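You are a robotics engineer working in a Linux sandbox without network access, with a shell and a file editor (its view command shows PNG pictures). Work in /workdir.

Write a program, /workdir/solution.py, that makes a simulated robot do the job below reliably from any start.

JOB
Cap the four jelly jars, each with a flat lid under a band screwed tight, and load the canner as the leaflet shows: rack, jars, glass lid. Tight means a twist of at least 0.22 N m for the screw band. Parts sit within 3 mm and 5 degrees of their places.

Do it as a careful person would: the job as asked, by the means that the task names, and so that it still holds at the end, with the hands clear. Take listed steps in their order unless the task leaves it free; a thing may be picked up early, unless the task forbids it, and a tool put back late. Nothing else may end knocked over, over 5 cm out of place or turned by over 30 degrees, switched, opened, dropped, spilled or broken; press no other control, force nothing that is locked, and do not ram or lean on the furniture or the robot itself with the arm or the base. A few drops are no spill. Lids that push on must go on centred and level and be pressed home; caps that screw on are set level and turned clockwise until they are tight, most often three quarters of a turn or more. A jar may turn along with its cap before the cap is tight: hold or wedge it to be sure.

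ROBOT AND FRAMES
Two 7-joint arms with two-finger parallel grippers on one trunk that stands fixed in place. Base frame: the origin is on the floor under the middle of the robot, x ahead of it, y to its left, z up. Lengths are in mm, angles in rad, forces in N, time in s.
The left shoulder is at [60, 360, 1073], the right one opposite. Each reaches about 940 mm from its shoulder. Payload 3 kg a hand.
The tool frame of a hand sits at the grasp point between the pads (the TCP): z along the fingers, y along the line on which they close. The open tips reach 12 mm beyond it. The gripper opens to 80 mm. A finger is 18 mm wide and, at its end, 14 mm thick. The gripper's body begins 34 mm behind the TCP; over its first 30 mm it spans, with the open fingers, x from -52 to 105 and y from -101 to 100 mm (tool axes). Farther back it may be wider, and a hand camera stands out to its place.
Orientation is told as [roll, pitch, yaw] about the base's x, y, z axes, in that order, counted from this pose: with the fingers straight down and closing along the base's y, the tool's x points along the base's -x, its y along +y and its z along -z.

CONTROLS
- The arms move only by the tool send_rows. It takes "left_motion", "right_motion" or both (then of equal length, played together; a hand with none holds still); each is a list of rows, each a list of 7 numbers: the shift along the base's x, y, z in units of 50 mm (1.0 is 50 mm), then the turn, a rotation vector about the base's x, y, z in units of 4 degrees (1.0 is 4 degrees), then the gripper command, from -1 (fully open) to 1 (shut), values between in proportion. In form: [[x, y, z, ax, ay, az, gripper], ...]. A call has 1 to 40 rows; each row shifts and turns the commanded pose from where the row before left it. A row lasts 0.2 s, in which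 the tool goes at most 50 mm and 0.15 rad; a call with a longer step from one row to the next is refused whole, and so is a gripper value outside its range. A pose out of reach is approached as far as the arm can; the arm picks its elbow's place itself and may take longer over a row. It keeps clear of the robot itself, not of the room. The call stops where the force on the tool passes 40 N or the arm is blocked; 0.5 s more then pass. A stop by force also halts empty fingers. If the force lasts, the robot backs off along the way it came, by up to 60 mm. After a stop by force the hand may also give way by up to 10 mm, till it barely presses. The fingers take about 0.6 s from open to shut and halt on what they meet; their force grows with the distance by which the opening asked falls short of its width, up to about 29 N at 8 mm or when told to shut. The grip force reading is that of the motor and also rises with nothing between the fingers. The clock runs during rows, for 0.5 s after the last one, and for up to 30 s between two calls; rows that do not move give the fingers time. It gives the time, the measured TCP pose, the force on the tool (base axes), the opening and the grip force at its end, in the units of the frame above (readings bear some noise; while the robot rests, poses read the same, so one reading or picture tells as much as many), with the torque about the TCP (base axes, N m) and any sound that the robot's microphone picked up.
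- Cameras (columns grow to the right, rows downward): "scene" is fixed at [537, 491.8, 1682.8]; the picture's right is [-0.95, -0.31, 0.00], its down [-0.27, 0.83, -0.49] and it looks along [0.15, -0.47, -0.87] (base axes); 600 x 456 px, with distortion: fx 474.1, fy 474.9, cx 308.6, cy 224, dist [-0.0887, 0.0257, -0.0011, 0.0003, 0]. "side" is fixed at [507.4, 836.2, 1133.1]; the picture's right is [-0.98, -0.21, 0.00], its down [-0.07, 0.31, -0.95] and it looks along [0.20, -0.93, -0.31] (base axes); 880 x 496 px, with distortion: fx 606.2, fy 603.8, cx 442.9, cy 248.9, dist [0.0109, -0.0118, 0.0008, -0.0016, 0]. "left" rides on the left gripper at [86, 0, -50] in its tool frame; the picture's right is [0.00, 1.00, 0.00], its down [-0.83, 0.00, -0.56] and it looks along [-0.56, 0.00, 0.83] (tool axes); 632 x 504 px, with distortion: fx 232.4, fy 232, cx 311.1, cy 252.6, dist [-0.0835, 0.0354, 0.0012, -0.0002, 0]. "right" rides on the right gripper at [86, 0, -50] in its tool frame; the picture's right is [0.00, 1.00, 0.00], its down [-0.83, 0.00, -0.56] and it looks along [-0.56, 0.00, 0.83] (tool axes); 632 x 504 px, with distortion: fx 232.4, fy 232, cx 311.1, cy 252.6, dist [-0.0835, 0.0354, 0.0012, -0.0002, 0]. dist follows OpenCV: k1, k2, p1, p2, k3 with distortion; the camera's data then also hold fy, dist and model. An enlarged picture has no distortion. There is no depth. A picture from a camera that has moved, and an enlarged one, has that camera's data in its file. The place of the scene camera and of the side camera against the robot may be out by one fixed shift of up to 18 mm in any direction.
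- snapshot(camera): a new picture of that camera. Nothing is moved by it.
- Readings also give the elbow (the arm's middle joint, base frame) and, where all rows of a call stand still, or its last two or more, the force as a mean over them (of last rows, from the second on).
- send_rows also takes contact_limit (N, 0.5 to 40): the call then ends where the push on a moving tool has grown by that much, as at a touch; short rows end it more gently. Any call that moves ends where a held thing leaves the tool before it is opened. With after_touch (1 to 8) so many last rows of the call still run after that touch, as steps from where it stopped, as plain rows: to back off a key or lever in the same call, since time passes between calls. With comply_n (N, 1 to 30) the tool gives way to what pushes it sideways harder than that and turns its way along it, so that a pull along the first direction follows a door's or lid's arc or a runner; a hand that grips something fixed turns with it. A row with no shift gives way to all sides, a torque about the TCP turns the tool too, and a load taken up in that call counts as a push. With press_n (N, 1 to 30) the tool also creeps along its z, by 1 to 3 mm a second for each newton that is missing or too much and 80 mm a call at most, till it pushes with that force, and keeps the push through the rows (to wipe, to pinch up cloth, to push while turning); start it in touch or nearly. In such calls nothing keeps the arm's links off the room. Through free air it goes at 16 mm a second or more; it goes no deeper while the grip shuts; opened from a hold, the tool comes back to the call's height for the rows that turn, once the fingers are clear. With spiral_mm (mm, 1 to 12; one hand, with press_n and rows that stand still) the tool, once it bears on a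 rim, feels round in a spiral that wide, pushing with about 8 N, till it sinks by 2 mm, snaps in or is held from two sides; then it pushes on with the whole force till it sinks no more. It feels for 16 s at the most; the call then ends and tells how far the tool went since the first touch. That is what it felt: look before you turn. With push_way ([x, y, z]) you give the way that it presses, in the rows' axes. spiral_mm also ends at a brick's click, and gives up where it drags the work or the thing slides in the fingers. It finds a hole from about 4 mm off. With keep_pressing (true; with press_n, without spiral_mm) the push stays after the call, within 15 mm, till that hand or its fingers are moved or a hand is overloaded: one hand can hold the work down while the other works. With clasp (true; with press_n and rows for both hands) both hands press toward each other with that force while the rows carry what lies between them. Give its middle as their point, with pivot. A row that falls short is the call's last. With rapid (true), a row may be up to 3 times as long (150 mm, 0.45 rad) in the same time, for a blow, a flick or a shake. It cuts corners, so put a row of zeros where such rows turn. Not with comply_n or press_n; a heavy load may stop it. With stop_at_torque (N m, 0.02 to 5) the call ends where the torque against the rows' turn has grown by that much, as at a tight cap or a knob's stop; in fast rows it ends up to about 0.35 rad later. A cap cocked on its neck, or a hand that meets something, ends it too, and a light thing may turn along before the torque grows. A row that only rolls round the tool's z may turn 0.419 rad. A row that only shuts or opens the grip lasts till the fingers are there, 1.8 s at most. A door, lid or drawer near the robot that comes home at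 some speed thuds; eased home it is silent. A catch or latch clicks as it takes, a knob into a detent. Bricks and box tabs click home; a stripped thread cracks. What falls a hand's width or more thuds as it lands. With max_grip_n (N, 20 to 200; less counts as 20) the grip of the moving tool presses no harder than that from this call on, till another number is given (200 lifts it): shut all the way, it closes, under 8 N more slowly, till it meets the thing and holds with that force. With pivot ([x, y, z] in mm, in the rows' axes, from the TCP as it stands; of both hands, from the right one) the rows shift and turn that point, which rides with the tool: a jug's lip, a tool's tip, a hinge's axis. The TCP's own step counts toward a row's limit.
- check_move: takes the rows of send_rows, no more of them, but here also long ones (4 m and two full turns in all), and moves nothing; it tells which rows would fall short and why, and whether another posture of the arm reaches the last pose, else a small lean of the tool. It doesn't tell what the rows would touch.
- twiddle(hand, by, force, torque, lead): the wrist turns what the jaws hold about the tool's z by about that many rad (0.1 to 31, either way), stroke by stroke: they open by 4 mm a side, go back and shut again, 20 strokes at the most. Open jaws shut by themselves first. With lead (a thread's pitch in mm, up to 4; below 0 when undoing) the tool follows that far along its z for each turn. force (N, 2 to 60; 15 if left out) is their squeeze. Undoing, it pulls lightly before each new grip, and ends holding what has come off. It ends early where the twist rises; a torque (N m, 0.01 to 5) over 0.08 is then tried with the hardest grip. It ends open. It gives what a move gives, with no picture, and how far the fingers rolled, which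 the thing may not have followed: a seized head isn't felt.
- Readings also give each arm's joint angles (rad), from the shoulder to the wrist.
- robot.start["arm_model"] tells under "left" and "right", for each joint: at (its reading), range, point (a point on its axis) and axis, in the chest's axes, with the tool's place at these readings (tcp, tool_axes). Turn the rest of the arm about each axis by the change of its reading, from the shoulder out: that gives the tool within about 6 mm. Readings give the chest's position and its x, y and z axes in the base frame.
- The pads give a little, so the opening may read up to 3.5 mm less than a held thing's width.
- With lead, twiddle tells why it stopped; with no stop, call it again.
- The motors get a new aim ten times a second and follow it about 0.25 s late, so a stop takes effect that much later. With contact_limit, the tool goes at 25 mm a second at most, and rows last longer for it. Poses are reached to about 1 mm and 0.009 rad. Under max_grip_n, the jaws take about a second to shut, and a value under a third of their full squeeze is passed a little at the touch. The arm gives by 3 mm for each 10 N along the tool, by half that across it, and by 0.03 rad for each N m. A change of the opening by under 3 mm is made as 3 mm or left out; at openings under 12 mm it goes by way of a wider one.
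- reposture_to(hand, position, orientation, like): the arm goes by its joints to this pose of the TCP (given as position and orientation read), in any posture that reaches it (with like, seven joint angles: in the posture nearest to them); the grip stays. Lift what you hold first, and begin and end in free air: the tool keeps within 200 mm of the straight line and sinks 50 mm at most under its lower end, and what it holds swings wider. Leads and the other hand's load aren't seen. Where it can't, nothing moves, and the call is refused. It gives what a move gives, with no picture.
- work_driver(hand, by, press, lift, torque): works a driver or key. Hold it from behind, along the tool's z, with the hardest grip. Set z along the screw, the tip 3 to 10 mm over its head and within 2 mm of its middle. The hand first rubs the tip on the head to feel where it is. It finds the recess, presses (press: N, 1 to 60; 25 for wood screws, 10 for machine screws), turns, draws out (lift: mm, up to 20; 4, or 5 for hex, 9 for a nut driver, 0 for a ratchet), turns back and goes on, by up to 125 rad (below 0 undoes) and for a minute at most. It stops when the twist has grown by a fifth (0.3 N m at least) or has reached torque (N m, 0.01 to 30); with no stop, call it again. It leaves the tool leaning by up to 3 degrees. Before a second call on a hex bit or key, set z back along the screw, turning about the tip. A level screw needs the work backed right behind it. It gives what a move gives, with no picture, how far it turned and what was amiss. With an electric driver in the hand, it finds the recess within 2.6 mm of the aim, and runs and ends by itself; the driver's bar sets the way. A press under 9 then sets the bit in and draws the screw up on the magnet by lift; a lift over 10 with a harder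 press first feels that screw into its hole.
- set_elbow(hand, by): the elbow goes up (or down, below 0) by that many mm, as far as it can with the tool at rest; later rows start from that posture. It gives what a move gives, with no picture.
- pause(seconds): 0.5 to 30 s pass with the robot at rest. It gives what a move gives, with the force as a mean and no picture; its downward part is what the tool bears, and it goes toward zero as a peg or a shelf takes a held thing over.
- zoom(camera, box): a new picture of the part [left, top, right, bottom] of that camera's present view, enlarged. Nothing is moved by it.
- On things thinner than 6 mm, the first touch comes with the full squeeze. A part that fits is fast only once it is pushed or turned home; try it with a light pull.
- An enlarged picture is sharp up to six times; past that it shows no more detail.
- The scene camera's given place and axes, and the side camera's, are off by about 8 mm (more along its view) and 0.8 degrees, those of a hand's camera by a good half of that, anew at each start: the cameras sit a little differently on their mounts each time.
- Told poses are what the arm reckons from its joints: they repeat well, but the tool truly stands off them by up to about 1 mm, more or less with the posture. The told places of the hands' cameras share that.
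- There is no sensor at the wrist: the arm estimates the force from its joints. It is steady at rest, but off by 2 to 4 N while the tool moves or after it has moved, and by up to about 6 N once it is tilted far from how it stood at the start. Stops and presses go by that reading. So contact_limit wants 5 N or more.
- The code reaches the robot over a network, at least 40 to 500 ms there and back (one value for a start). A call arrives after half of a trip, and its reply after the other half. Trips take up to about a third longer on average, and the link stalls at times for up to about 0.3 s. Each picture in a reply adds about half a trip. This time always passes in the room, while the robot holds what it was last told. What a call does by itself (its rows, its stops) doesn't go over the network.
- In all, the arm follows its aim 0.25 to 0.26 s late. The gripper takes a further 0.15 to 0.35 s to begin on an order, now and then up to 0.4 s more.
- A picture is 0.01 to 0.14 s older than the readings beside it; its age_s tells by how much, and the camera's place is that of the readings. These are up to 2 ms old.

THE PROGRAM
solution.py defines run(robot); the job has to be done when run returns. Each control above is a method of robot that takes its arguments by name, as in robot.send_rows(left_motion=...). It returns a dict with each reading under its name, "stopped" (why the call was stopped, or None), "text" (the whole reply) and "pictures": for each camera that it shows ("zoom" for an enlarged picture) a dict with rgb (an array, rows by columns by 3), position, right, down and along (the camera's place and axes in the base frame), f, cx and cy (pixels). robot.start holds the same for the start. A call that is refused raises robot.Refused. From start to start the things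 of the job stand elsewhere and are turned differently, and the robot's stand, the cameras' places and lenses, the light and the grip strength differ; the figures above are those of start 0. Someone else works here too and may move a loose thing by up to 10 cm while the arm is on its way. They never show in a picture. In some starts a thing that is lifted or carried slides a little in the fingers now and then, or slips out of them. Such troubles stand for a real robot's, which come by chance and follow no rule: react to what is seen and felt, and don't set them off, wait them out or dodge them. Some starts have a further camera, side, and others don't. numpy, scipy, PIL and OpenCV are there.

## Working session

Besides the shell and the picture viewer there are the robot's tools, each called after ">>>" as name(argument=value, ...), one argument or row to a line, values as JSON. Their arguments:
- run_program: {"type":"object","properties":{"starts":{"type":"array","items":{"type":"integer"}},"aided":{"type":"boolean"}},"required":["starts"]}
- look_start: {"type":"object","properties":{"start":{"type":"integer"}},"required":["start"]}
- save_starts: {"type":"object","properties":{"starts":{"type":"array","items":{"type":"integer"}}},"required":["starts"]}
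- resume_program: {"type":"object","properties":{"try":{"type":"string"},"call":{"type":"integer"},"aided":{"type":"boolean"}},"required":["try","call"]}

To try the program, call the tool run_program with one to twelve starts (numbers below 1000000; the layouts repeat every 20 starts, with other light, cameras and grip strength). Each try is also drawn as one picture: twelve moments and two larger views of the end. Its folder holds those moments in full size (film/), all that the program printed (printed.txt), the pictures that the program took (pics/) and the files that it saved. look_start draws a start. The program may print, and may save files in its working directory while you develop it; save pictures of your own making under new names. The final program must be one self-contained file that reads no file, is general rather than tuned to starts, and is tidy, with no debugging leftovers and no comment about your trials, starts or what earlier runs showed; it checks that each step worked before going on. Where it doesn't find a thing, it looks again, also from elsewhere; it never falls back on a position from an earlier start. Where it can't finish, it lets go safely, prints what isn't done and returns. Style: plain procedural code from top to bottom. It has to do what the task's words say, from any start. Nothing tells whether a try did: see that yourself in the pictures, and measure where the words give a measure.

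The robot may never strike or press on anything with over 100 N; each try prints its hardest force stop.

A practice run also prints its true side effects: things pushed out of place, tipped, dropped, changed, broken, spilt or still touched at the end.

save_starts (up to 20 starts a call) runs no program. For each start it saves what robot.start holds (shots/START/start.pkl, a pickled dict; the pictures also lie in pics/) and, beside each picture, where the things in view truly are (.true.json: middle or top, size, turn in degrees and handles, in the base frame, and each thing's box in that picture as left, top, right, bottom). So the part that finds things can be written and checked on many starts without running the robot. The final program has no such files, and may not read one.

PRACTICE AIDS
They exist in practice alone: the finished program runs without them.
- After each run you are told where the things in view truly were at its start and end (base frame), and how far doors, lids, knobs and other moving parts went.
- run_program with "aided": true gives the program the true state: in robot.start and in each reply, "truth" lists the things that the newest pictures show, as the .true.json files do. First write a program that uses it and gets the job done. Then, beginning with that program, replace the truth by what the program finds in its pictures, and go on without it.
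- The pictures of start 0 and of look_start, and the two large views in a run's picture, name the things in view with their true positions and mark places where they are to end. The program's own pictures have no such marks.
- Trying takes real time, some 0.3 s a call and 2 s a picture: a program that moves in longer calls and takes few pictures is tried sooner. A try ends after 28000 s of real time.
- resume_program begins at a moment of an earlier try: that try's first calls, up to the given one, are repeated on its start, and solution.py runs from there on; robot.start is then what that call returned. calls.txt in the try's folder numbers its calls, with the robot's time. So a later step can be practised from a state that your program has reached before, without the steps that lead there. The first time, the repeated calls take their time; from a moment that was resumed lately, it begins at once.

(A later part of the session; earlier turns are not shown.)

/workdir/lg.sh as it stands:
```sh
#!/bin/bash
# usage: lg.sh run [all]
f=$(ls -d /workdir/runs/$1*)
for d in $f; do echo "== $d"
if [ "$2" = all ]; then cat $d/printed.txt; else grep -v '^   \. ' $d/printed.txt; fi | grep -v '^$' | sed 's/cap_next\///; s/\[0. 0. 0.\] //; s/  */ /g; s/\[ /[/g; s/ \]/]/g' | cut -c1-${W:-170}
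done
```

>>> run_program(
  starts=[0,3,4,5,6,7],
  aided=true,
)

```text
start 0: the program ran to its end; ended at 1694 s after 956 calls; force stops 0; side effects: none; picture: runs/021_start0/film.png
truly, at the start (base frame, mm): enamel canner middle [697.0, -32.0, 800.0], turned 3.0 degrees; jar rack middle [650.0, -278.0, 792.0], turned -89.0 degrees; glass canner lid middle [840.0, -400.0, 771.0], turned -90.0 degrees; grape jelly jar middle [619.0, 172.0, 784.0], turned -92.0 degrees; flat jar lid middle [621.0, 255.0, 765.0], turned -92.0 degrees; grape jelly jar middle [699.0, 170.0, 784.0], turned -92.0 degrees; flat jar lid middle [701.0, 253.0, 765.0], turned -92.0 degrees; grape jelly jar middle [779.0, 167.0, 784.0], turned -92.0 degrees; flat jar lid middle [781.0, 250.0, 765.0], turned -92.0 degrees; grape jelly jar middle [859.0, 165.0, 784.0], turned -92.0 degrees; flat jar lid middle [861.0, 248.0, 765.0], turned -92.0 degrees; screw band middle [624.0, 338.0, 761.0], turned -92.0 degrees; screw band middle [704.0, 336.0, 761.0], turned -92.0 degrees; screw band middle [784.0, 333.0, 761.0], turned -92.0 degrees; screw band middle [864.0, 331.0, 761.0], turned -92.0 degrees; canning tray middle [741.0, 251.0, 756.0], turned -92.0 degrees
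truly, at the end (base frame, mm): enamel canner middle [697.0, -32.0, 800.0], turned 3.0 degrees; jar rack middle [698.0, -31.0, 796.0], turned -87.0 degrees; glass canner lid middle [697.0, -32.0, 864.0], turned -90.0 degrees; grape jelly jar middle [656.0, 6.0, 787.0], turned -119.0 degrees; flat jar lid middle [656.0, 6.0, 817.0], turned -119.0 degrees; grape jelly jar middle [660.0, -74.0, 787.0], turned -48.0 degrees; flat jar lid middle [659.0, -74.0, 817.0], turned -46.0 degrees; grape jelly jar middle [735.0, 10.0, 787.0], turned 6.0 degrees; flat jar lid middle [735.0, 10.0, 817.0], turned 6.0 degrees; grape jelly jar middle [740.0, -69.0, 787.0], turned 63.0 degrees; flat jar lid middle [740.0, -69.0, 817.0], turned 68.0 degrees; screw band middle [735.0, 10.0, 812.0], turned -89.0 degrees; screw band middle [656.0, 6.0, 812.0], turned 147.0 degrees; screw band middle [660.0, -74.0, 812.0], turned -160.0 degrees; screw band middle [740.0, -69.0, 812.0], turned -32.0 degrees; canning tray middle [742.0, 251.0, 756.0], turned -92.0 degrees
                                                        
                                                            
                                                            
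                                                            
                                                            
                                                            
                                                            
                                                            
                                                            
                                                            
                                                            
                                                            
                                                            
                                                            
                                                            
                                                            
                                                            
                                                            
                                                            
                                                            
                                                            
                                                            
                                                            
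                                                            
                                                            
                                                            
                                                            
                                                            
                                                            
                                                            
                                                            
                                                            
                                                            
                                                            
                                                            
                                                            
                                                            
                                                            
                                                            
                                                            
                                                            end

start 3: the program ran to its end; ended at 1208 s after 677 calls; force stops 0; side effects: none; picture: runs/021_start3/film.png
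truly, at the start (base frame, mm): enamel canner middle [725.0, -18.0, 800.0], turned -3.0 degrees; jar rack middle [648.0, -267.0, 792.0], turned -91.0 degrees; glass canner lid middle [840.0, -400.0, 771.0], turned -90.0 degrees; grape jelly jar middle [625.0, 158.0, 784.0], turned -85.0 degrees; flat jar lid middle [617.0, 241.0, 765.0], turned -85.0 degrees; grape jelly jar middle [705.0, 166.0, 784.0], turned -85.0 degrees; flat jar lid middle [697.0, 249.0, 765.0], turned -85.0 degrees; grape jelly jar middle [784.0, 174.0, 784.0], turned -85.0 degrees; flat jar lid middle [776.0, 256.0, 765.0], turned -85.0 degrees; grape jelly jar middle [864.0, 181.0, 784.0], turned -85.0 degrees; flat jar lid middle [856.0, 264.0, 765.0], turned -85.0 degrees; screw band middle [609.0, 324.0, 761.0], turned -85.0 degrees; screw band middle [689.0, 331.0, 761.0], turned -85.0 degrees; screw band middle [768.0, 339.0, 761.0], turned -85.0 degrees; screw band middle [848.0, 346.0, 761.0], turned -85.0 degrees; canning tray middle [736.0, 252.0, 756.0], turned -85.0 degrees
truly, at the end (base frame, mm): enamel canner middle [725.0, -18.0, 800.0], turned -3.0 degrees; jar rack middle [726.0, -17.0, 796.0], turned -93.0 degrees; glass canner lid middle [725.0, -17.0, 864.0], turned -90.0 degrees; grape jelly jar middle [764.0, -57.0, 787.0], turned -47.0 degrees; flat jar lid middle [764.0, -57.0, 817.0], turned -48.0 degrees; grape jelly jar middle [689.0, 26.0, 787.0], turned -123.0 degrees; flat jar lid middle [689.0, 26.0, 817.0], turned -123.0 degrees; grape jelly jar middle [769.0, 21.0, 787.0], turned -74.0 degrees; flat jar lid middle [769.0, 21.0, 817.0], turned -72.0 degrees; grape jelly jar middle [684.0, -55.0, 787.0], turned -63.0 degrees; flat jar lid middle [684.0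, -55.0, 817.0], turned -64.0 degrees; screw band middle [769.0, 21.0, 812.0], turned -165.0 degrees; screw band middle [764.0, -57.0, 812.0], turned -140.0 degrees; screw band middle [689.0, 26.0, 812.0], turned 144.0 degrees; screw band middle [684.0, -55.0, 812.0], turned -159.0 degrees; canning tray middle [737.0, 252.0, 756.0], turned -85.0 degrees
                                                        
                                                            
                                                            
                                                            
                                                            
                                                            
                                                            
                                                            
                                                            
                                                            
                                                            
                                                            
                                                            
                                                            
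                                                            
                                                            
                                                            
                                                            
                                                            
                                                            
                                                            
                                                            
                                                            
                                                            
                                                            
                                                            
                                                            
                                                            
                                                            
                                                            
                                                            
                                                            
                                                            
                                                            
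                                                            
                                                            
                                                            
                                                            
                                                            
                                                            
                                                            end

start 4: the program ran to its end; ended at 1122 s after 708 calls; force stops 0; side effects: none; picture: runs/021_start4/film.png
truly, at the start (base frame, mm): enamel canner middle [732.0, -36.0, 800.0], turned 0.0 degrees; jar rack middle [648.0, -265.0, 792.0], turned -87.0 degrees; glass canner lid middle [840.0, -400.0, 771.0], turned -90.0 degrees; grape jelly jar middle [618.0, 183.0, 784.0], turned -95.0 degrees; flat jar lid middle [626.0, 265.0, 765.0], turned -95.0 degrees; grape jelly jar middle [698.0, 175.0, 784.0], turned -95.0 degrees; flat jar lid middle [706.0, 258.0, 765.0], turned -95.0 degrees; grape jelly jar middle [777.0, 167.0, 784.0], turned -95.0 degrees; flat jar lid middle [785.0, 250.0, 765.0], turned -95.0 degrees; grape jelly jar middle [857.0, 160.0, 784.0], turned -95.0 degrees; flat jar lid middle [865.0, 242.0, 765.0], turned -95.0 degrees; screw band middle [634.0, 348.0, 761.0], turned -95.0 degrees; screw band middle [714.0, 340.0, 761.0], turned -95.0 degrees; screw band middle [793.0, 333.0, 761.0], turned -95.0 degrees; screw band middle [873.0, 325.0, 761.0], turned -95.0 degrees; canning tray middle [746.0, 254.0, 756.0], turned -95.0 degrees
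truly, at the end (base frame, mm): enamel canner middle [732.0, -36.0, 800.0], turned 0.0 degrees; jar rack middle [732.0, -36.0, 796.0], turned -90.0 degrees; glass canner lid middle [731.0, -35.0, 864.0], turned -90.0 degrees; grape jelly jar middle [771.0, -75.0, 787.0], turned -61.0 degrees; flat jar lid middle [771.0, -75.0, 817.0], turned -52.0 degrees; grape jelly jar middle [691.0, 4.0, 787.0], turned 1.0 degrees; flat jar lid middle [692.0, 4.0, 817.0], turned 0.0 degrees; grape jelly jar middle [692.0, -75.0, 787.0], turned -65.0 degrees; flat jar lid middle [692.0, -75.0, 817.0], turned -66.0 degrees; grape jelly jar middle [773.0, 3.0, 787.0], turned 103.0 degrees; flat jar lid middle [773.0, 3.0, 817.0], turned 101.0 degrees; screw band middle [692.0, -75.0, 812.0], turned -159.0 degrees; screw band middle [771.0, -75.0, 812.0], turned -156.0 degrees; screw band middle [691.0, 4.0, 812.0], turned -89.0 degrees; screw band middle [773.0, 3.0, 812.0], turned 6.0 degrees; canning tray middle [746.0, 254.0, 756.0], turned -95.0 degrees
                                                        
                                                            
                                                            
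                                                            
                                                            
                                                            
                                                            
                                                            
                                                            
                                                            
                                                            
                                                            
                                                            
                                                            
                                                            
                                                            
                                                            
                                                            
                                                            
                                                            
                                                            
                                                            
                                                            
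                                                            
                                                            
                                                            
                                                            
                                                            
                                                            
                                                            
                                                            
                                                            
                                                            
                                                            
                                                            
                                                            
                                                            
                                                            
                                                            
                                                            
                                                            end

start 5: the program ran to its end; ended at 1283 s after 696 calls; force stops 0; side effects: none; picture: runs/021_start5/film.png
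truly, at the start (base frame, mm): enamel canner middle [694.0, -24.0, 800.0], turned 1.0 degrees; jar rack middle [653.0, -265.0, 792.0], turned -96.0 degrees; glass canner lid middle [840.0, -400.0, 771.0], turned -90.0 degrees; grape jelly jar middle [615.0, 159.0, 784.0], turned -91.0 degrees; flat jar lid middle [616.0, 242.0, 765.0], turned -91.0 degrees; grape jelly jar middle [695.0, 157.0, 784.0], turned -91.0 degrees; flat jar lid middle [696.0, 240.0, 765.0], turned -91.0 degrees; grape jelly jar middle [775.0, 156.0, 784.0], turned -91.0 degrees; flat jar lid middle [776.0, 239.0, 765.0], turned -91.0 degrees; grape jelly jar middle [855.0, 155.0, 784.0], turned -91.0 degrees; flat jar lid middle [856.0, 238.0, 765.0], turned -91.0 degrees; screw band middle [617.0, 325.0, 761.0], turned -91.0 degrees; screw band middle [697.0, 323.0, 761.0], turned -91.0 degrees; screw band middle [777.0, 322.0, 761.0], turned -91.0 degrees; screw band middle [857.0, 321.0, 761.0], turned -91.0 degrees; canning tray middle [736.0, 240.0, 756.0], turned -91.0 degrees
truly, at the end (base frame, mm): enamel canner middle [694.0, -24.0, 800.0], turned 1.0 degrees; jar rack middle [696.0, -24.0, 796.0], turned -90.0 degrees; glass canner lid middle [694.0, -24.0, 864.0], turned -90.0 degrees; grape jelly jar middle [655.0, 16.0, 787.0], turned 18.0 degrees; flat jar lid middle [655.0, 16.0, 817.0], turned 14.0 degrees; grape jelly jar middle [655.0, -63.0, 787.0], turned -117.0 degrees; flat jar lid middle [656.0, -64.0, 817.0], turned -117.0 degrees; grape jelly jar middle [736.0, -63.0, 787.0], turned 41.0 degrees; flat jar lid middle [736.0, -63.0, 817.0], turned 42.0 degrees; grape jelly jar middle [734.0, 16.0, 787.0], turned -16.0 degrees; flat jar lid middle [734.0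, 16.0, 817.0], turned -17.0 degrees; screw band middle [736.0, -63.0, 812.0], turned -52.0 degrees; screw band middle [655.0, 16.0, 812.0], turned -95.0 degrees; screw band middle [655.0, -63.0, 812.0], turned 148.0 degrees; screw band middle [734.0, 16.0, 812.0], turned -112.0 degrees; canning tray middle [736.0, 240.0, 756.0], turned -91.0 degrees
                                                        
                                                            
                                                            
                                                            
                                                            
                                                            
                                                            
                                                            
                                                            
                                                            
                                                            
                                                            
                                                            
                                                            
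                                                            
                                                            
                                                            
                                                            
                                                            
                                                            
                                                            
                                                            
                                                            
                                                            
                                                            
                                                            
                                                            
                                                            
                                                            
                                                            
                                                            
                                                            
                                                            
                                                            
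                                                            
                                                            
                                                            
                                                            
                                                            
                                                            
                                                            end

start 6: the program ran to its end; ended at 1330 s after 697 calls; force stops 0; side effects: none; picture: runs/021_start6/film.png
truly, at the start (base frame, mm): enamel canner middle [720.0, -33.0, 800.0], turned 2.0 degrees; jar rack middle [657.0, -260.0, 792.0], turned -91.0 degrees; glass canner lid middle [840.0, -400.0, 771.0], turned -90.0 degrees; grape jelly jar middle [620.0, 147.0, 784.0], turned -89.0 degrees; flat jar lid middle [619.0, 230.0, 765.0], turned -89.0 degrees; grape jelly jar middle [700.0, 148.0, 784.0], turned -89.0 degrees; flat jar lid middle [699.0, 231.0, 765.0], turned -89.0 degrees; grape jelly jar middle [780.0, 149.0, 784.0], turned -89.0 degrees; flat jar lid middle [779.0, 232.0, 765.0], turned -89.0 degrees; grape jelly jar middle [860.0, 150.0, 784.0], turned -89.0 degrees; flat jar lid middle [859.0, 233.0, 765.0], turned -89.0 degrees; screw band middle [618.0, 313.0, 761.0], turned -89.0 degrees; screw band middle [698.0, 314.0, 761.0], turned -89.0 degrees; screw band middle [778.0, 315.0, 761.0], turned -89.0 degrees; screw band middle [858.0, 316.0, 761.0], turned -89.0 degrees; canning tray middle [739.0, 231.0, 756.0], turned -89.0 degrees
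truly, at the end (base frame, mm): enamel canner middle [720.0, -33.0, 800.0], turned 2.0 degrees; jar rack middle [720.0, -33.0, 796.0], turned -89.0 degrees; glass canner lid middle [720.0, -32.0, 864.0], turned -90.0 degrees; grape jelly jar middle [761.0, -72.0, 787.0], turned -68.0 degrees; flat jar lid middle [761.0, -72.0, 817.0], turned -67.0 degrees; grape jelly jar middle [679.0, 7.0, 787.0], turned -120.0 degrees; flat jar lid middle [678.0, 7.0, 817.0], turned -118.0 degrees; grape jelly jar middle [760.0, 9.0, 787.0], turned -85.0 degrees; flat jar lid middle [759.0, 8.0, 817.0], turned -86.0 degrees; grape jelly jar middle [680.0, -73.0, 787.0], turned -64.0 degrees; flat jar lid middle [680.0, -72.0, 817.0], turned -65.0 degrees; screw band middle [760.0, 9.0, 812.0], turned 179.0 degrees; screw band middle [761.0, -72.0, 812.0], turned -161.0 degrees; screw band middle [679.0, 7.0, 812.0], turned 146.0 degrees; screw band middle [680.0, -73.0, 812.0], turned -160.0 degrees; canning tray middle [739.0, 231.0, 756.0], turned -89.0 degrees
                                                        
                                                            
                                                            
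                                                            
                                                            
                                                            
                                                            
                                                            
                                                            
                                                            
                                                            
                                                            
                                                            
                                                            
                                                            
                                                            
                                                            
                                                            
                                                            
                                                            
                                                            
                                                            
                                                            
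                                                            
                                                            
                                                            
                                                            
                                                            
                                                            
                                                            
                                                            
                                                            
                                                            
                                                            
                                                            
                                                            
                                                            
                                                            
                                                            
                                                            
                                                            end

start 7: the program ran to its end; ended at 1168 s after 733 calls; force stops 1, the hardest at 56 N; side effects: cn jar3 is still touched; picture: runs/021_start7/film.png
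truly, at the start (base frame, mm): enamel canner middle [734.0, 3.0, 800.0], turned -3.0 degrees; jar rack middle [657.0, -250.0, 792.0], turned -92.0 degrees; glass canner lid middle [844.0, -398.0, 771.0], turned -89.0 degrees; grape jelly jar middle [632.0, 174.0, 784.0], turned -90.0 degrees; flat jar lid middle [632.0, 257.0, 765.0], turned -90.0 degrees; grape jelly jar middle [712.0, 174.0, 784.0], turned -90.0 degrees; flat jar lid middle [712.0, 257.0, 765.0], turned -90.0 degrees; grape jelly jar middle [792.0, 174.0, 784.0], turned -90.0 degrees; flat jar lid middle [792.0, 257.0, 765.0], turned -90.0 degrees; grape jelly jar middle [872.0, 175.0, 784.0], turned -90.0 degrees; flat jar lid middle [872.0, 258.0, 765.0], turned -90.0 degrees; screw band middle [631.0, 340.0, 761.0], turned -90.0 degrees; screw band middle [711.0, 340.0, 761.0], turned -90.0 degrees; screw band middle [791.0, 340.0, 761.0], turned -90.0 degrees; screw band middle [871.0, 341.0, 761.0], turned -90.0 degrees; canning tray middle [752.0, 257.0, 756.0], turned -90.0 degrees
truly, at the end (base frame, mm): enamel canner middle [734.0, 3.0, 800.0], turned -3.0 degrees; jar rack middle [657.0, -250.0, 792.0], turned -92.0 degrees; glass canner lid middle [844.0, -398.0, 771.0], turned -89.0 degrees; grape jelly jar middle [632.0, 170.0, 784.0], turned 106.0 degrees; flat jar lid middle [632.0, 170.0, 814.0], turned 106.0 degrees; grape jelly jar middle [712.0, 170.0, 784.0], turned -124.0 degrees; flat jar lid middle [713.0, 170.0, 814.0], turned -124.0 degrees; grape jelly jar middle [781.0, 169.0, 784.0], turned -37.0 degrees; flat jar lid middle [782.0, 169.0, 814.0], turned 5.0 degrees; grape jelly jar middle [861.0, 172.0, 901.0], turned -79.0 degrees; flat jar lid middle [871.0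, 254.0, 765.0], turned -90.0 degrees; screw band middle [743.0, 229.0, 761.0], turned 96.0 degrees; screw band middle [632.0, 170.0, 809.0], turned -6.0 degrees; screw band middle [712.0, 170.0, 809.0], turned 143.0 degrees; screw band middle [785.0, 169.0, 814.0], turned 167.0 degrees; canning tray middle [752.0, 255.0, 756.0], turned -90.0 degrees
                                                        
                                                            
                                                            
                                                            
                                                            
                                                            
                                                            
                                                            
                                                            
                                                            
                                                            
                                                            
                                                            
                                                            
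                                                            
                                                            
                                                            
                                                            
                                                            
                                                            
                                                            
                                                            
                                                            
                                                            
                                                            
                                                            
                                                            
                                                            
                                                            
                                                            
                                                            
                                                            
                                                            
                                                            
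                                                            
                                                            
                                                            
                                                            
                                                            
                                                            
                                                            end
```

```bash
cd /workdir && grep -n "Setback\|Done\|Not done\|Traceback" runs/021_*/printed.txt | cut -c1-150
```

```text
runs/021_start0/printed.txt:176:Setback: the band did not come to rest at its place.
runs/021_start0/printed.txt:210:Setback: the band did not come to rest at its place.
runs/021_start0/printed.txt:256:Setback: the band did not come to rest at its place.
runs/021_start0/printed.txt:284:Setback: the band did not come to rest at its place.
runs/021_start0/printed.txt:329:Setback: the band did not come to rest at its place.
runs/021_start0/printed.txt:574:Setback: the lid did not come to rest at its place.
runs/021_start0/printed.txt:606:Setback: the lid did not come to rest at its place.
runs/021_start0/printed.txt:972:Done: the jars are capped and the canner is loaded.
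runs/021_start3/printed.txt:684:Done: the jars are capped and the canner is loaded.
runs/021_start4/printed.txt:679:Setback: the right arm was stopped on its way.
runs/021_start4/printed.txt:719:Done: the jars are capped and the canner is loaded.
runs/021_start5/printed.txt:65:Setback: the band did not come to rest at its place.
runs/021_start5/printed.txt:704:Done: the jars are capped and the canner is loaded.
runs/021_start6/printed.txt:279:Setback: the band has moved.
runs/021_start6/printed.txt:706:Done: the jars are capped and the canner is loaded.
runs/021_start7/printed.txt:66:Setback: the band did not come to rest at its place.
runs/021_start7/printed.txt:129:Setback: the band did not go down its thread.
runs/021_start7/printed.txt:256:Setback: the band did not come to rest at its place.
runs/021_start7/printed.txt:294:Setback: the band did not come to rest at its place.
runs/021_start7/printed.txt:468:Setback: the capped is not where it was.
runs/021_start7/printed.txt:558:Setback: the band did not go down its thread.
runs/021_start7/printed.txt:588:Setback: the capped has moved.
runs/021_start7/printed.txt:619:Setback: the capped has moved.
runs/021_start7/printed.txt:650:Setback: the capped has moved.
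runs/021_start7/printed.txt:695:Setback: the left arm was stopped on its way.
runs/021_start7/printed.txt:712:Setback: the left arm fell short of its goal.
runs/021_start7/printed.txt:718:Setback: the left arm fell short of its goal.
runs/021_start7/printed.txt:724:Setback: the left arm fell short of its goal.
runs/021_start7/printed.txt:730:Setback: the left arm fell short of its goal.
runs/021_start7/printed.txt:736:Setback: the left arm fell short of its goal.
runs/021_start7/printed.txt:742:Setback: the left arm fell short of its goal.
runs/021_start7/printed.txt:748:Setback: the left arm fell short of its goal.
runs/021_start7/printed.txt:754:Setback: the left arm fell short of its goal.
runs/021_start7/printed.txt:760:Setback: the left arm fell short of its goal.
runs/021_start7/printed.txt:766:Setback: the left arm fell short of its goal.
runs/021_start7/printed.txt:767:Not done: capping the jars, putting the rack in, loading the jars, putting the glass lid on.
```

View /workdir/runs/021_start7/film.png

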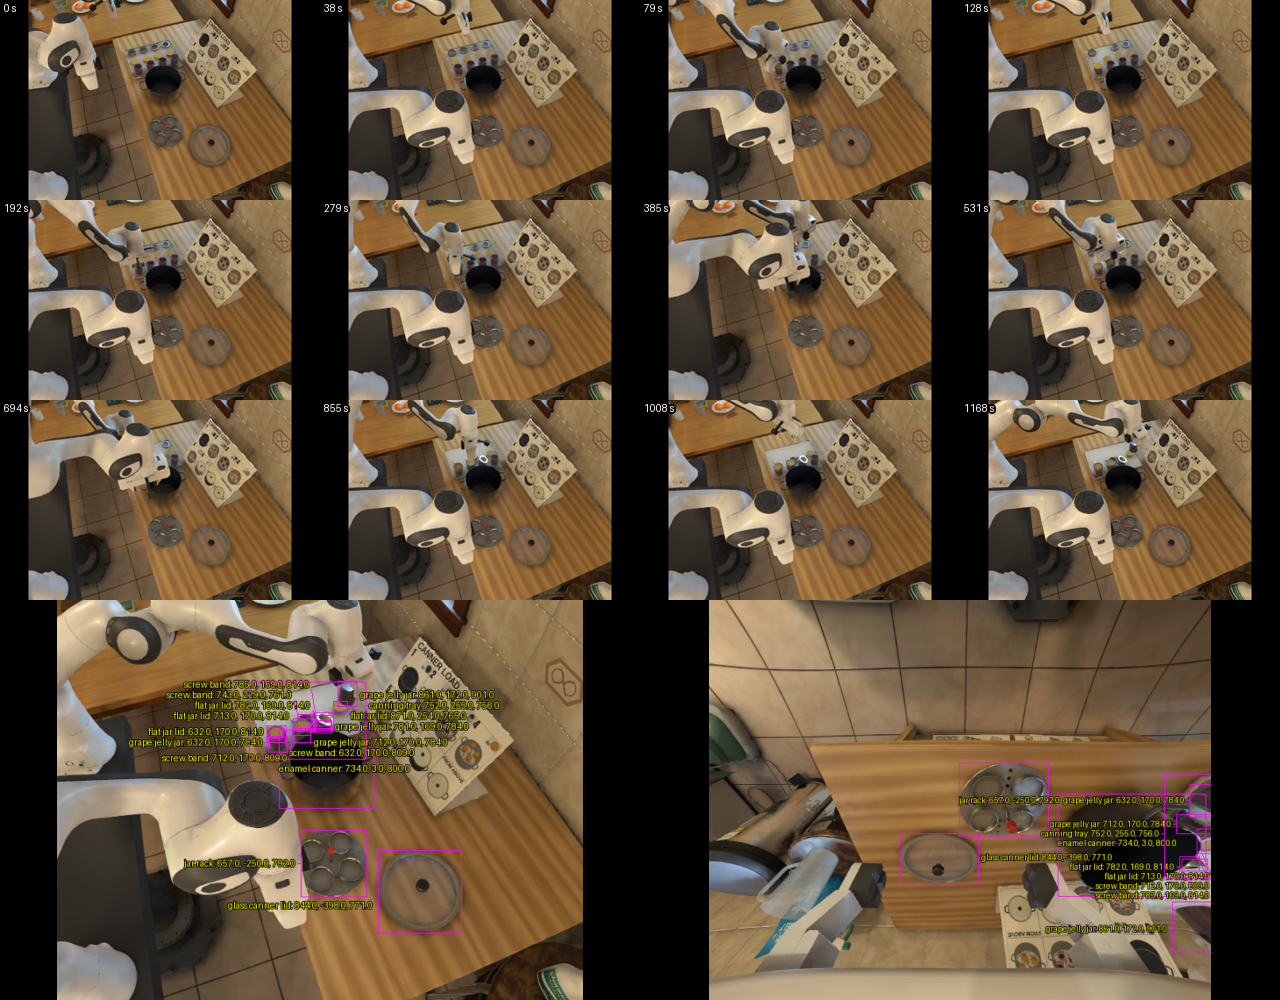

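```bash
cd /workdir && W=190 ./lg.sh 021_start7 all | sed -n '18,135p'
```

```text
 . 24 t48 take_stock/view/travel l [739.5 281.1 980.5] e[0.1 0.3 -1.2] y-1.292 l-0.002 w80.0 g0.1 F[-1.5, 0.1, 0.1] M-0.05
GOODS 25 band[872,338,768] band[793,341,764] band[712,340,768] band[632,340,768] jar[710,173,814] jar[630,175,814] jar[790,171,814] jar[873,171,810] lid[630,258,762] lid[712,256,762] lid[792
 . 26 t56 lay_lid/locate/view/travel l [650.8 102.8 882.6] e[0.1 -0.8 -1.4] y-1.290 l-0.004 w80.0 g0.1 F[-1.2, 1.0, 0.0] M0.07
FIT 27 lay_lid/locate jar [632.26 174.23 813.12] d[2.1 -0.5 -0.9] s0.88/150 | [632.0, 174.0] 814.0 y-90.0 t0
 . 28 t57 lay_lid/pick/locate/view/travel l [651. 187.3 877.6] e[0.3 0.4 -0.4] y-1.287 l-0.003 w80.0 g0.1 F[-0.8, -0.7, 0.3] M-0.05
FIT 29 lay_lid/pick/locate lid [631.54 256.94 765.07] d[1.4 -1.1 3.1] s0.95/60 | [632.0, 257.0] 766.0 y-90.0 t0
PLAN left lid merit 4.00 gap 4.00 grip 8.30 lean 0.00 yaw -0.87
 . 30 t59 lay_lid/pick/take_hold/travel l [631.6 257.2 877.9] e[0.1 0.3 -0.1] y-0.873 l0.000 w58.1 g0.0 F[-1.3, 0.1, -0.8] M-0.05
 . 31 t61 lay_lid/pick/take_hold l [632.4 256.9 813.3] e[0.9 -0. -0.1] y-0.875 l-0.002 w58.1 g0.1 F[-0.4, 0.9, 0.4] M-0.07
CHK 32 lay_lid/pick/take_hold/check_unmoved lid [631.54 256.94 765.07] ds0.95/60 | [632.0, 257.0] 766.0
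 . 33 t63 lay_lid/pick/take_hold/lower l [631.9 256.8 784.6] e[0.4 -0.1 -0.8] y-0.875 l-0.002 w58.1 g0.0 F[-0.4, 0.2, 1.0] M0.01
 . 34 t64 lay_lid/pick/take_hold/lower l [631.6 257.5 777.1] e[0.1 0.6 -0.3] y-0.866 l0.002 w58.1 g0.0 F[-1.2, 1.2, 0.6] M-0.02
 . 35 t65 lay_lid/pick/take_hold/lower l [631.5 256.6 773.1] e[-0. -0.3 -0.3] y-0.866 l0.002 w58.1 g0.1 F[0.0, 0.9, 0.6] M0.03
 . 36 t67 lay_lid/pick/take_hold/shut/set_opening l [631.5 256.6 773.] y-0.866 l0.002 w47.2 g17.8 F[0.0, 0.9, 0.5] M0.04
 . 37 t68 lay_lid/pick l [631.6 257. 788.2] e[0.1 0.2 -0.1] y-0.866 l0.002 w47.2 g18.3 F[-1.4, 1.1, -1.2] M-0.03
 . 38 t70 lay_lid/put/travel l [631.2 256.9 877.6] e[-0.3 0. -0.4] y-0.866 l0.002 w47.2 g18.1 F[0.9, -0.4, -1.7] M0.06
 . 39 t72 lay_lid/put/travel l [633. 174. 877.5] e[0.7 -0.2 -0.5] y-0.874 l0.002 w47.2 g18.0 F[-0.4, 0.7, -0.6] M0.06
 . 40 t73 lay_lid/put l [632.2 174.1 859.1] e[-0.1 -0.1 -0.5] y-0.874 l0.002 w47.2 g18.3 F[-0.8, -0.2, -0.1] M-0.06
FIT 41 lay_lid/put/held_pose lid [631.26 174.54 852.07] [-0.1 -1.2 -0.7] d[-0.9 0.4 1.3] s0.91/60 | [632.0, 174.0] 853.0 y-90.0 t0
CHK 42 lay_lid/put/check_unmoved jar [632.26 174.23 813.12] d[0. -0.6 0.] s0.77/103 | [632.0, 174.0] 814.0
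 . 43 t75 lay_lid/put/lower l [633.2 173.8 835.2] e[0.3 0.3 -0.2] y-0.874 l0.002 w47.2 g17.4 F[-1.1, 0.1, -0.2] M0.06
 . 44 t76 lay_lid/put/lower l [633.2 174. 826.7] e[0.3 0.5 -0.7] y-0.874 l0.002 w47.2 g18.1 F[0.1, 0.4, 1.3] M-0.06
 . 45 t78 lay_lid/put/lower l [633.2 173.8 826.] e[0.3 0.3 9.6] y-0.866 l0.000 w47.2 g18.5 F[-0.3, 0.4, 0.7] M-0.14 NOTE stopped in row 4 (left hand): the force on the tool changed by as muc
 . 46 t79 lay_lid/put/let_go/set_opening l [633.2 173.8 826.] y-0.866 l0.002 w58.1 g0.1 F[-0.1, 0.2, 0.1] M-0.15
 . 47 t80 lay_lid/put/let_go l [633.2 173.4 850.6] e[0. -0.4 -0.4] y-0.866 l0.002 w58.1 g0.0 F[-0.7, -0.3, -2.9] M-0.04
 . 48 t82 lay_lid/locate/view/travel l [633. 173.3 878.2] e[-0.2 -0.4 0.2] y-0.866 l0.002 w58.1 g0.0 F[1.4, 1.0, -0.7] M-0.17
 . 49 t83 lay_lid/locate/view/travel l [680.1 117.6 883.9] e[0.1 -0.1 -0.7] y-0.874 l-0.002 w58.1 g0.1 F[-0.8, 1.5, -0.9] M-0.07
FIT 50 lay_lid/locate lidded [633.03 174.6 814.8] d[0.8 0.4 0.2] s0.96/60 | [633.0, 173.0] 815.0 y-90.0 t0
 . 51 t84 lay_band/locate/view/travel l [679.9 118. 885.2] e[-0.8 -0. 0.4] y-0.874 l-0.000 w58.1 g0.0 F[-1.5, 1.3, -0.6] M-0.03
FIT 52 lay_band/locate lidded [632.82 174.23 814.91] d[-0.2 -0.4 0.1] s0.96/60 | [633.0, 173.0] 815.0 y-90.0 t0
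 . 53 t87 lay_band/pick/locate/view/travel l [759.5 283.4 877.4] e[0. 0.3 -0.6] y-0.874 l-0.000 w58.1 g0.1 F[-0.5, 0.4, -0.5] M0.02
FIT 54 lay_band/pick/locate band [711.3 340.51 767.03] d[-0.4 0.9 -1.] s0.85/120 | [711.0, 340.0] 768.0 y-90.0 t0
PLAN left band merit 4.00 gap 4.00 grip 2.00 lean 0.00 yaw -0.94
 . 55 t88 lay_band/pick/take_hold/travel l [710.7 341. 878.2] e[-0.6 0.5 0.2] y-0.934 l0.002 w63.2 g0.0 F[0.6, 0.5, -0.9] M-0.1
 . 56 t90 lay_band/pick/take_hold l [711.2 340.9 809.] e[-0.1 0.4 -0.] y-0.942 l0.000 w63.2 g0.1 F[-1.0, 1.6, -0.2] M-0.08
CHK 57 lay_band/pick/take_hold/check_unmoved band [711.3 340.51 767.03] d[-1.2 0. 2.] s0.78/120 | [711.0, 340.0] 768.0
 . 58 t92 lay_band/pick/take_hold/lower l [710.8 340.5 781.1] e[-0.5 -0. 0.1] y-0.942 l-0.000 w63.2 g0.1 F[0.0, -0.7, 1.2] M0.0
 . 59 t94 lay_band/pick/take_hold/lower l [710.6 340.5 773.2] e[-0.7 -0. 0.2] y-0.942 l0.000 w63.2 g0.0 F[-0.3, 0.2, 1.0] M-0.1
 . 60 t95 lay_band/pick/take_hold/lower l [711.6 340.2 769.1] e[0.3 -0.3 0.1] y-0.942 l0.000 w63.2 g0.1 F[-0.5, 0.1, 1.9] M0.0
 . 61 t96 lay_band/pick/take_hold/shut/set_opening l [711.6 340.2 769.] y-0.942 l0.000 w54.2 g26.6 F[-0.3, 0.3, 1.1] M-0.02
 . 62 t98 lay_band/pick l [711.7 341.1 784.2] e[0.3 0.7 0.1] y-0.942 l0.000 w54.2 g27.4 F[-0.9, 0.5, -2.4] M0.01
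 . 63 t100 lay_band/put/travel l [710.9 340.4 882.] e[-0.6 -0.2 0.] y-0.942 l0.000 w54.2 g26.8 F[-1.0, 0.2, -1.3] M-0.19
 . 64 t102 lay_band/put/travel l [633.3 173.9 882.5] e[0.5 -0.3 0.5] y-0.942 l0.000 w54.2 g27.2 F[-1.6, -0.3, -1.1] M-0.02
 . 65 t103 lay_band/put l [632.7 174.4 859.] e[-0.1 0.2 -0.7] y-0.935 l0.000 w54.2 g26.9 F[0.6, -0.4, 0.4] M-0.06
FIT 66 lay_band/put/held_pose band [631.84 175.29 858.92] [0.1 -0.1 0.1] d[-0.9 0.9 1.9] s0.89/137 | [632.0, 174.0] 859.0 y-89.0 t0
CHK 67 lay_band/put/check_unmoved lidded [632.82 174.23 814.91] d[0. -0.6 -2.] s0.94/31 | [633.0, 173.0] 815.0
 . 68 t106 lay_band/put/lower l [634.1 173.5 835.3] e[0.6 0.3 0.5] y-0.934 l0.000 w54.2 g27.3 F[-0.9, -0.1, 0.4] M0.0
 . 69 t107 lay_band/put/lower l [633.8 173.8 828.1] e[0.3 0.6 1.3] y-0.942 l-0.002 w54.2 g27.2 F[-1.1, 0.2, 4.3] M-0.04
 . 70 t109 lay_band/put/lower l [633.8 173.3 827.1] e[0.3 0.1 11.3] y-0.942 l-0.002 w54.2 g27.1 F[-0.5, -0.1, 0.3] M-0.17 NOTE stopped in row 4 (left hand): the force on the tool changed by 
Setback: the band did not come to rest at its place.
 . 71 t109 recover/set_opening l [634. 173.2 827.5] y-0.942 l0.000 w54.2 g27.1 F[-0.7, 0.0, 0.4] M-0.17
 . 72 t111 recover/travel l [633.9 173.7 882.7] e[0.1 0.4 0.7] y-0.942 l0.000 w54.2 g27.0 F[-0.3, -0.2, -1.7] M-0.02
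 . 73 t112 recover/travel l [633.8 173.6 882.4] e[0. 0.3 0.4] y-0.942 l0.000 w54.2 g26.4 F[-0.3, -0.1, -1.8] M-0.05
 . 74 t112 recover/set_opening r [519.9 -349.5 1019.7] y0.002 l-0.000 w80.0 g0.1 F[-0.7, 1.8, -0.2] M0.07
 . 75 t113 recover/set_opening r [519.9 -349.5 1019.7] y0.002 l-0.000 w80.0 g0.0 F[-0.6, 1.8, -0.2] M0.07
 . 76 t114 recover/travel r [519.9 -349.6 1019.7] e[-0.2 0.3 -0.1] y0.002 l-0.000 w80.0 g0.2 F[-0.6, 1.7, -0.2] M0.07
 . 77 t117 refresh/search/view/travel l [690.1 3.9 1031.] e[-0.9 -0.1 1.1] y-0.026 l-0.005 w54.2 g26.9 F[0.3, 1.0, -1.0] M0.02
FIT 78 refresh/search canner [734.04 2.28 848.37] [-3.9 0. 0.] d[-1. -0.4 4.4] s0.65/224 | [734.0, 3.0] 850.0 y-3.0 t0
FIT 78 refresh/search canner [705.61 -22.49 850.44] [-24.1 0. 0.] d[0.6 -2.7 0.4] s0.22/224 | [734.0, 3.0] 850.0 y-3.0 t0
FIT 78 refresh/search canner [700.91 11.55 859.51] [-28.7 0. 0.] d[-1.6 -6.1 3.5] s0.20/224 | [734.0, 3.0] 850.0 y-3.0 t0
 . 79 t120 refresh/search/view/travel l [675.3 -19. 1029.7] e[-0.6 -0.6 -0.1] y-0.028 l-0.005 w54.2 g26.8 F[0.7, 0.5, -0.9] M-0.03
FIT 80 refresh/search canner [734.99 3.05 846.35] [-3.5 0. 0.] d[-0. 0.5 2.3] s0.59/224 | [734.0, 3.0] 850.0 y-3.0 t0
FIT 80 refresh/search canner [919.74 -29.58 864.37] [-2.8 0. 0.] d[-5.3 -2.1 2.4] s0.23/224 | [734.0, 3.0] 850.0 y-3.0 t0
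FIT 80 refresh/search canner [903.17 -25. 826.74] [19.7 0. 0.] d[13.2 2.5 -11.3] s0.39/224 | [734.0, 3.0] 850.0 y-3.0 t0
 . 81 t126 take_stock/refresh/search/view/travel l [705.4 257.4 1029.9] e[-0.2 -0. 0.2] y-0.026 l-0.003 w54.2 g27.0 F[-0.3, 0.2, -1.1] M0.02
FIT 82 take_stock/refresh/search tray [746.8 251.85 752.32] [-0.6 0. 0.] d[2.1 0.8 -2.2] s0.68/168 | [752.0, 257.0] 763.0 y-90.0 t0
FIT 82 take_stock/refresh/search tray [824.29 253.55 759.85] [0.2 0. 0.] d[-2.9 -0. -0.7] s0.40/168 | [752.0, 257.0] 763.0 y-90.0 t0
FIT 82 take_stock/refresh/search tray [749.48 311.94 747.44] [-0.6 0. 0.] d[-0.2 -4.1 -1.1] s0.37/168 | [752.0, 257.0] 763.0 y-90.0 t0
 . 83 t128 take_stock/refresh/search/view/travel l [696.3 231.1 1029.8] e[0.4 -0.2 0.1] y-0.026 l-0.003 w54.2 g26.5 F[-0.9, 0.6, -1.7] M-0.12
FIT 84 take_stock/refresh/search tray [749.74 252.76 752.6] [-0.3 0. 0.] d[4.7 2.8 -1.9] s0.65/168 | [752.0, 257.0] 763.0 y-90.0 t0
FIT 84 take_stock/refresh/search tray [693.54 253.4 754.01] [-0.6 0. 0.] d[-1.5 3.4 -0.5] s0.46/168 | [752.0, 257.0] 763.0 y-90.0 t0
FIT 84 take_stock/refresh/search tray [817.69 253.56 758.96] [0.3 0. 0.] d[-2.3 3.6 4.5] s0.35/168 | [752.0, 257.0] 763.0 y-90.0 t0
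 . 85 t133 take_stock/view/travel l [738.9 223.5 982.6] e[-0.1 -0.3 0.5] y1.293 l-0.005 w54.2 g27.1 F[-0.5, 2.1, 0.0] M-0.02
 . 87 t136 take_stock/view/travel l [717.8 252.2 982.8] e[0.2 -0.5 0.8] y-0.028 l0.000 w54.2 g26.6 F[-0.9, -1.2, 0.4] M0.02
 . 89 t139 take_stock/view/travel l [739.3 279.1 982.4] e[0.6 -0.7 0.3] y-1.285 l-0.002 w54.2 g26.7 F[-1.4, 0.2, -0.8] M0.02
GOODS 90 band[874,340,764] band[791,339,768] band[631,340,768] jar[711,174,814] jar[793,172,810] jar[873,172,810] lid[711,257,762] lid[791,255,766] lid[873,255,762] lidded[631,174,812]
 . 91 t146 lay_band/locate/view/travel l [651.4 102. 882.9] e[-0.3 -0.7 0.9] y-1.291 l-0.002 w54.2 g26.8 F[-0.2, 0.5, 0.5] M0.09
FIT 92 lay_band/locate lidded [633.14 174.28 814.67] d[1.9 0.6 3.2] s0.96/60 | [633.0, 173.0] 815.0 y-90.0 t0
 . 93 t148 lay_band/put/travel l [632.8 174.6 882.8] e[-0.3 0.3 0.8] y-1.291 l-0.002 w54.2 g26.6 F[-0.1, -0.6, 0.6] M-0.02
 . 94 t149 lay_band/put l [633.2 173.8 859.4] e[0.1 -0.5 -0.1] y-1.291 l-0.002 w54.2 g27.1 F[-0.9, 0.5, 1.3] M-0.17
FIT 95 lay_band/put/held_pose band [632.71 174.32 859.51] [-20.1 3.3 1.5] d[-0.5 0.5 2.1] s0.87/137 | [633.0, 174.0] 862.0 y-109.0 t4
CHK 96 lay_band/put/check_unmoved lidded [633.14 174.28 814.67] d[-0.6 -0.6 0.] s0.95/31 | [633.0, 173.0] 815.0
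 . 97 t151 lay_band/put l [633.6 174. 859.5] e[0.3 0.3 0.] y-1.293 l-0.070 w54.2 g27.3 F[-1.2, 1.2, -0.6] M-0.11
 . 98 t153 lay_band/put/lower l [633.2 173.4 834.6] e[-0.1 -0.3 0.3] y-1.291 l-0.068 w54.2 g27.3 F[1.1, 0.4, 0.7] M-0.06
 . 99 t154 lay_band/put/lower l [633.4 173.4 826.4] e[0.1 -0.3 0.1] y-1.292 l-0.061 w54.2 g27.2 F[-0.2, 0.8, 0.5] M0.0
 . 100 t156 lay_band/put/lower l [633.7 172.8 824.8] e[0.4 -0.9 9.5] y-1.292 l-0.061 w54.2 g27.2 F[-0.5, 0.0, 1.3] M-0.02 NOTE stopped in row 4 (left hand): the force on the tool changed by 
 . 101 t157 lay_band/put/let_go/set_opening l [633.7 172.8 824.7] y-1.292 l-0.061 w63.2 g0.0 F[-0.4, -0.1, 1.3] M-0.01
 . 102 t158 lay_band/put/let_go l [633. 173.4 849.8] e[-0.7 0.6 0.] y-1.291 l-0.063 w63.2 g0.1 F[0.4, 0.1, -3.6] M-0.1
 . 103 t160 run_down/locate/view/travel l [633.3 173.3 877.7] e[-0.2 0.3 -0.3] y-1.291 l-0.063 w63.2 g0.0 F[-0.1, 0.3, -2.1] M-0.13
 . 104 t161 run_down/locate/view/travel l [653.4 103.2 892.1] e[-0.2 0. -0.4] y-1.284 l-0.002 w63.2 g0.0 F[-0.1, 1.1, -1.4] M-0.13
FIT 105 run_down/locate capped [633.72 174.47 822.46] d[0.6 0.2 -0.] s0.93/120 | [633.0, 174.0] 823.0 y-109.0 t0
 . 106 t166 run_down/take_hold/travel l [635. 174.9 878.] e[1.3 0.4 0.] y1.438 l0.002 w63.2 g0.0 F[-0.7, -0.9, -0.9] M0.0
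 . 107 t167 run_down/take_hold l [634.3 175.2 865.9] e[0.6 0.7 -0.6] y1.438 l0.002 w63.2 g0.0 F[-0.7, -0.3, 0.1] M-0.07
CHK 108 run_down/take_hold/check_unmoved capped [633.72 174.47 822.46] d[-0.6 0.6 0.] s0.90/120 | [633.0, 174.0] 823.0
 . 109 t169 run_down/take_hold/lower l [634. 175.1 839.] e[0.3 0.6 0.5] y1.438 l0.002 w63.2 g0.0 F[0.0, 0.1, 0.1] M-0.05
 . 110 t170 run_down/take_hold/lower l [634.8 174.9 830.4] e[1.1 0.4 -0.1] y1.438 l0.002 w63.2 g0.0 F[-0.9, -0.7, 0.7] M0.04
 . 111 t172 run_down/take_hold/lower l [634.1 174. 826.6] e[0.4 -0.5 0.1] y1.438 l0.002 w63.2 g0.0 F[-0.9, -0.1, 0.8] M0.07
 . 112 t173 run_down/take_hold/shut/set_opening l [634.2 174. 826.6] y1.438 l0.002 w54.2 g26.7 F[-0.7, -0.2, 0.7] M0.07
 . 113 t175 run_down l [634.4 173.9 826.5] e[0.6 -0.4 4.5] y1.438 l0.002 w54.2 g27.0 F[-3.5, 0.8, 9.0] M0.07
 . 114 t183 run_down l [635. 172.8 822.6] e[1.2 -1.5 4.5] y2.823 l-0.009 w54.2 g26.8 F[-0.9, -0.8, 7.3] M-0.05
 . 115 t184 run_down l [634.2 174.2 822.6] e[0.4 -0.1 0.] y2.823 l-0.007 w54.2 g26.8 F[-0.3, -0.8, 0.3] M-0.04
 . 116 t185 run_down/set_opening l [634.2 174.2 822.6] y2.823 l-0.007 w63.2 g0.1 F[-0.4, 0.2, 0.0] M-0.07
 . 117 t189 run_down l [634.2 174.1 823.4] e[0.4 -0.2 0.8] y1.435 l-0.005 w63.2 g0.1 F[-1.6, -0.6, -0.7] M-0.16
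 . 118 t191 run_down/shut/set_opening l [634.3 173.8 823.] y1.438 l-0.005 w55.0 g27.3 F[-0.8, -0.6, -0.6] M-0.01
 . 119 t192 run_down l [634.3 173.8 822.9] e[0.4 -0.5 4.6] y1.438 l-0.005 w55.0 g26.4 F[-1.4, -0.1, 6.9] M-0.01
 . 120 t200 run_down l [635.2 173.6 819.4] e[1.3 -0.7 5.] y2.822 l-0.013 w55.0 g27.0 F[-0.2, -0.5, 9.0] M-0.07
 . 121 t201 run_down l [633.8 174.1 819.3] e[-0.1 -0.2 -0.1] y2.822 l-0.004 w55.0 g27.6 F[-0.6, 0.0, -0.8] M-0.13
 . 122 t203 run_down/set_opening l [633.8 174.2 819.4] y2.822 l-0.004 w63.2 g0.1 F[-0.9, 0.0, -0.7] M-0.14
 . 123 t204 run_down l [633.8 174. 844.4] e[-0.1 -0.3 0.] y2.824 l-0.003 w63.2 g0.1 F[-0.2, 0.6, -1.4] M-0.07
 . 124 t205 run_down/locate/view/travel l [633.9 174.2 878.5] e[-0. 0. 0.5] y2.822 l-0.004 w63.2 g0.0 F[-0.9, 0.2, -1.5] M-0.02
 . 125 t207 run_down/locate/view/travel l [563.5 197.6 883.8] e[0.1 -0. 0.3] y2.824 l-0.003 w63.2 g0.0 F[0.0, -1.4, -0.1] M-0.03
FIT 126 run_down/locate capped [632.85 173.14 816.33] d[-0.9 -1.3 2.9] s0.91/120 | [634.0, 173.0] 817.0 y50.0 t0
Setback: the band did not go down its thread.
 . 127 t208 recover/set_opening l [563.5 197.5 883.9] y2.824 l-0.003 w63.2 g0.1 F[0.0, -1.3, 0.0] M-0.03
 . 128 t209 recover/set_opening l [563.5 197.5 883.8] y2.824 l-0.003 w69.0 g0.1 F[0.0, -1.3, 0.0] M-0.03
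 . 129 t210 recover/travel l [563.5 197.5 883.9] e[0. -0.1 0.3] y2.824 l-0.003 w69.0 g0.1 F[0.0, -1.2, 0.1] M-0.01
 . 130 t210 recover/set_opening r [519.9 -349.4 1019.7] y0.002 l-0.000 w80.0 g0.1 F[0.0, 0.1, 0.0] M0.1
 . 131 t211 recover/set_opening r [519.9 -349.4 1019.7] y0.002 l-0.000 w80.0 g0.0 F[-0.2, 0.1, -0.2] M0.09
```

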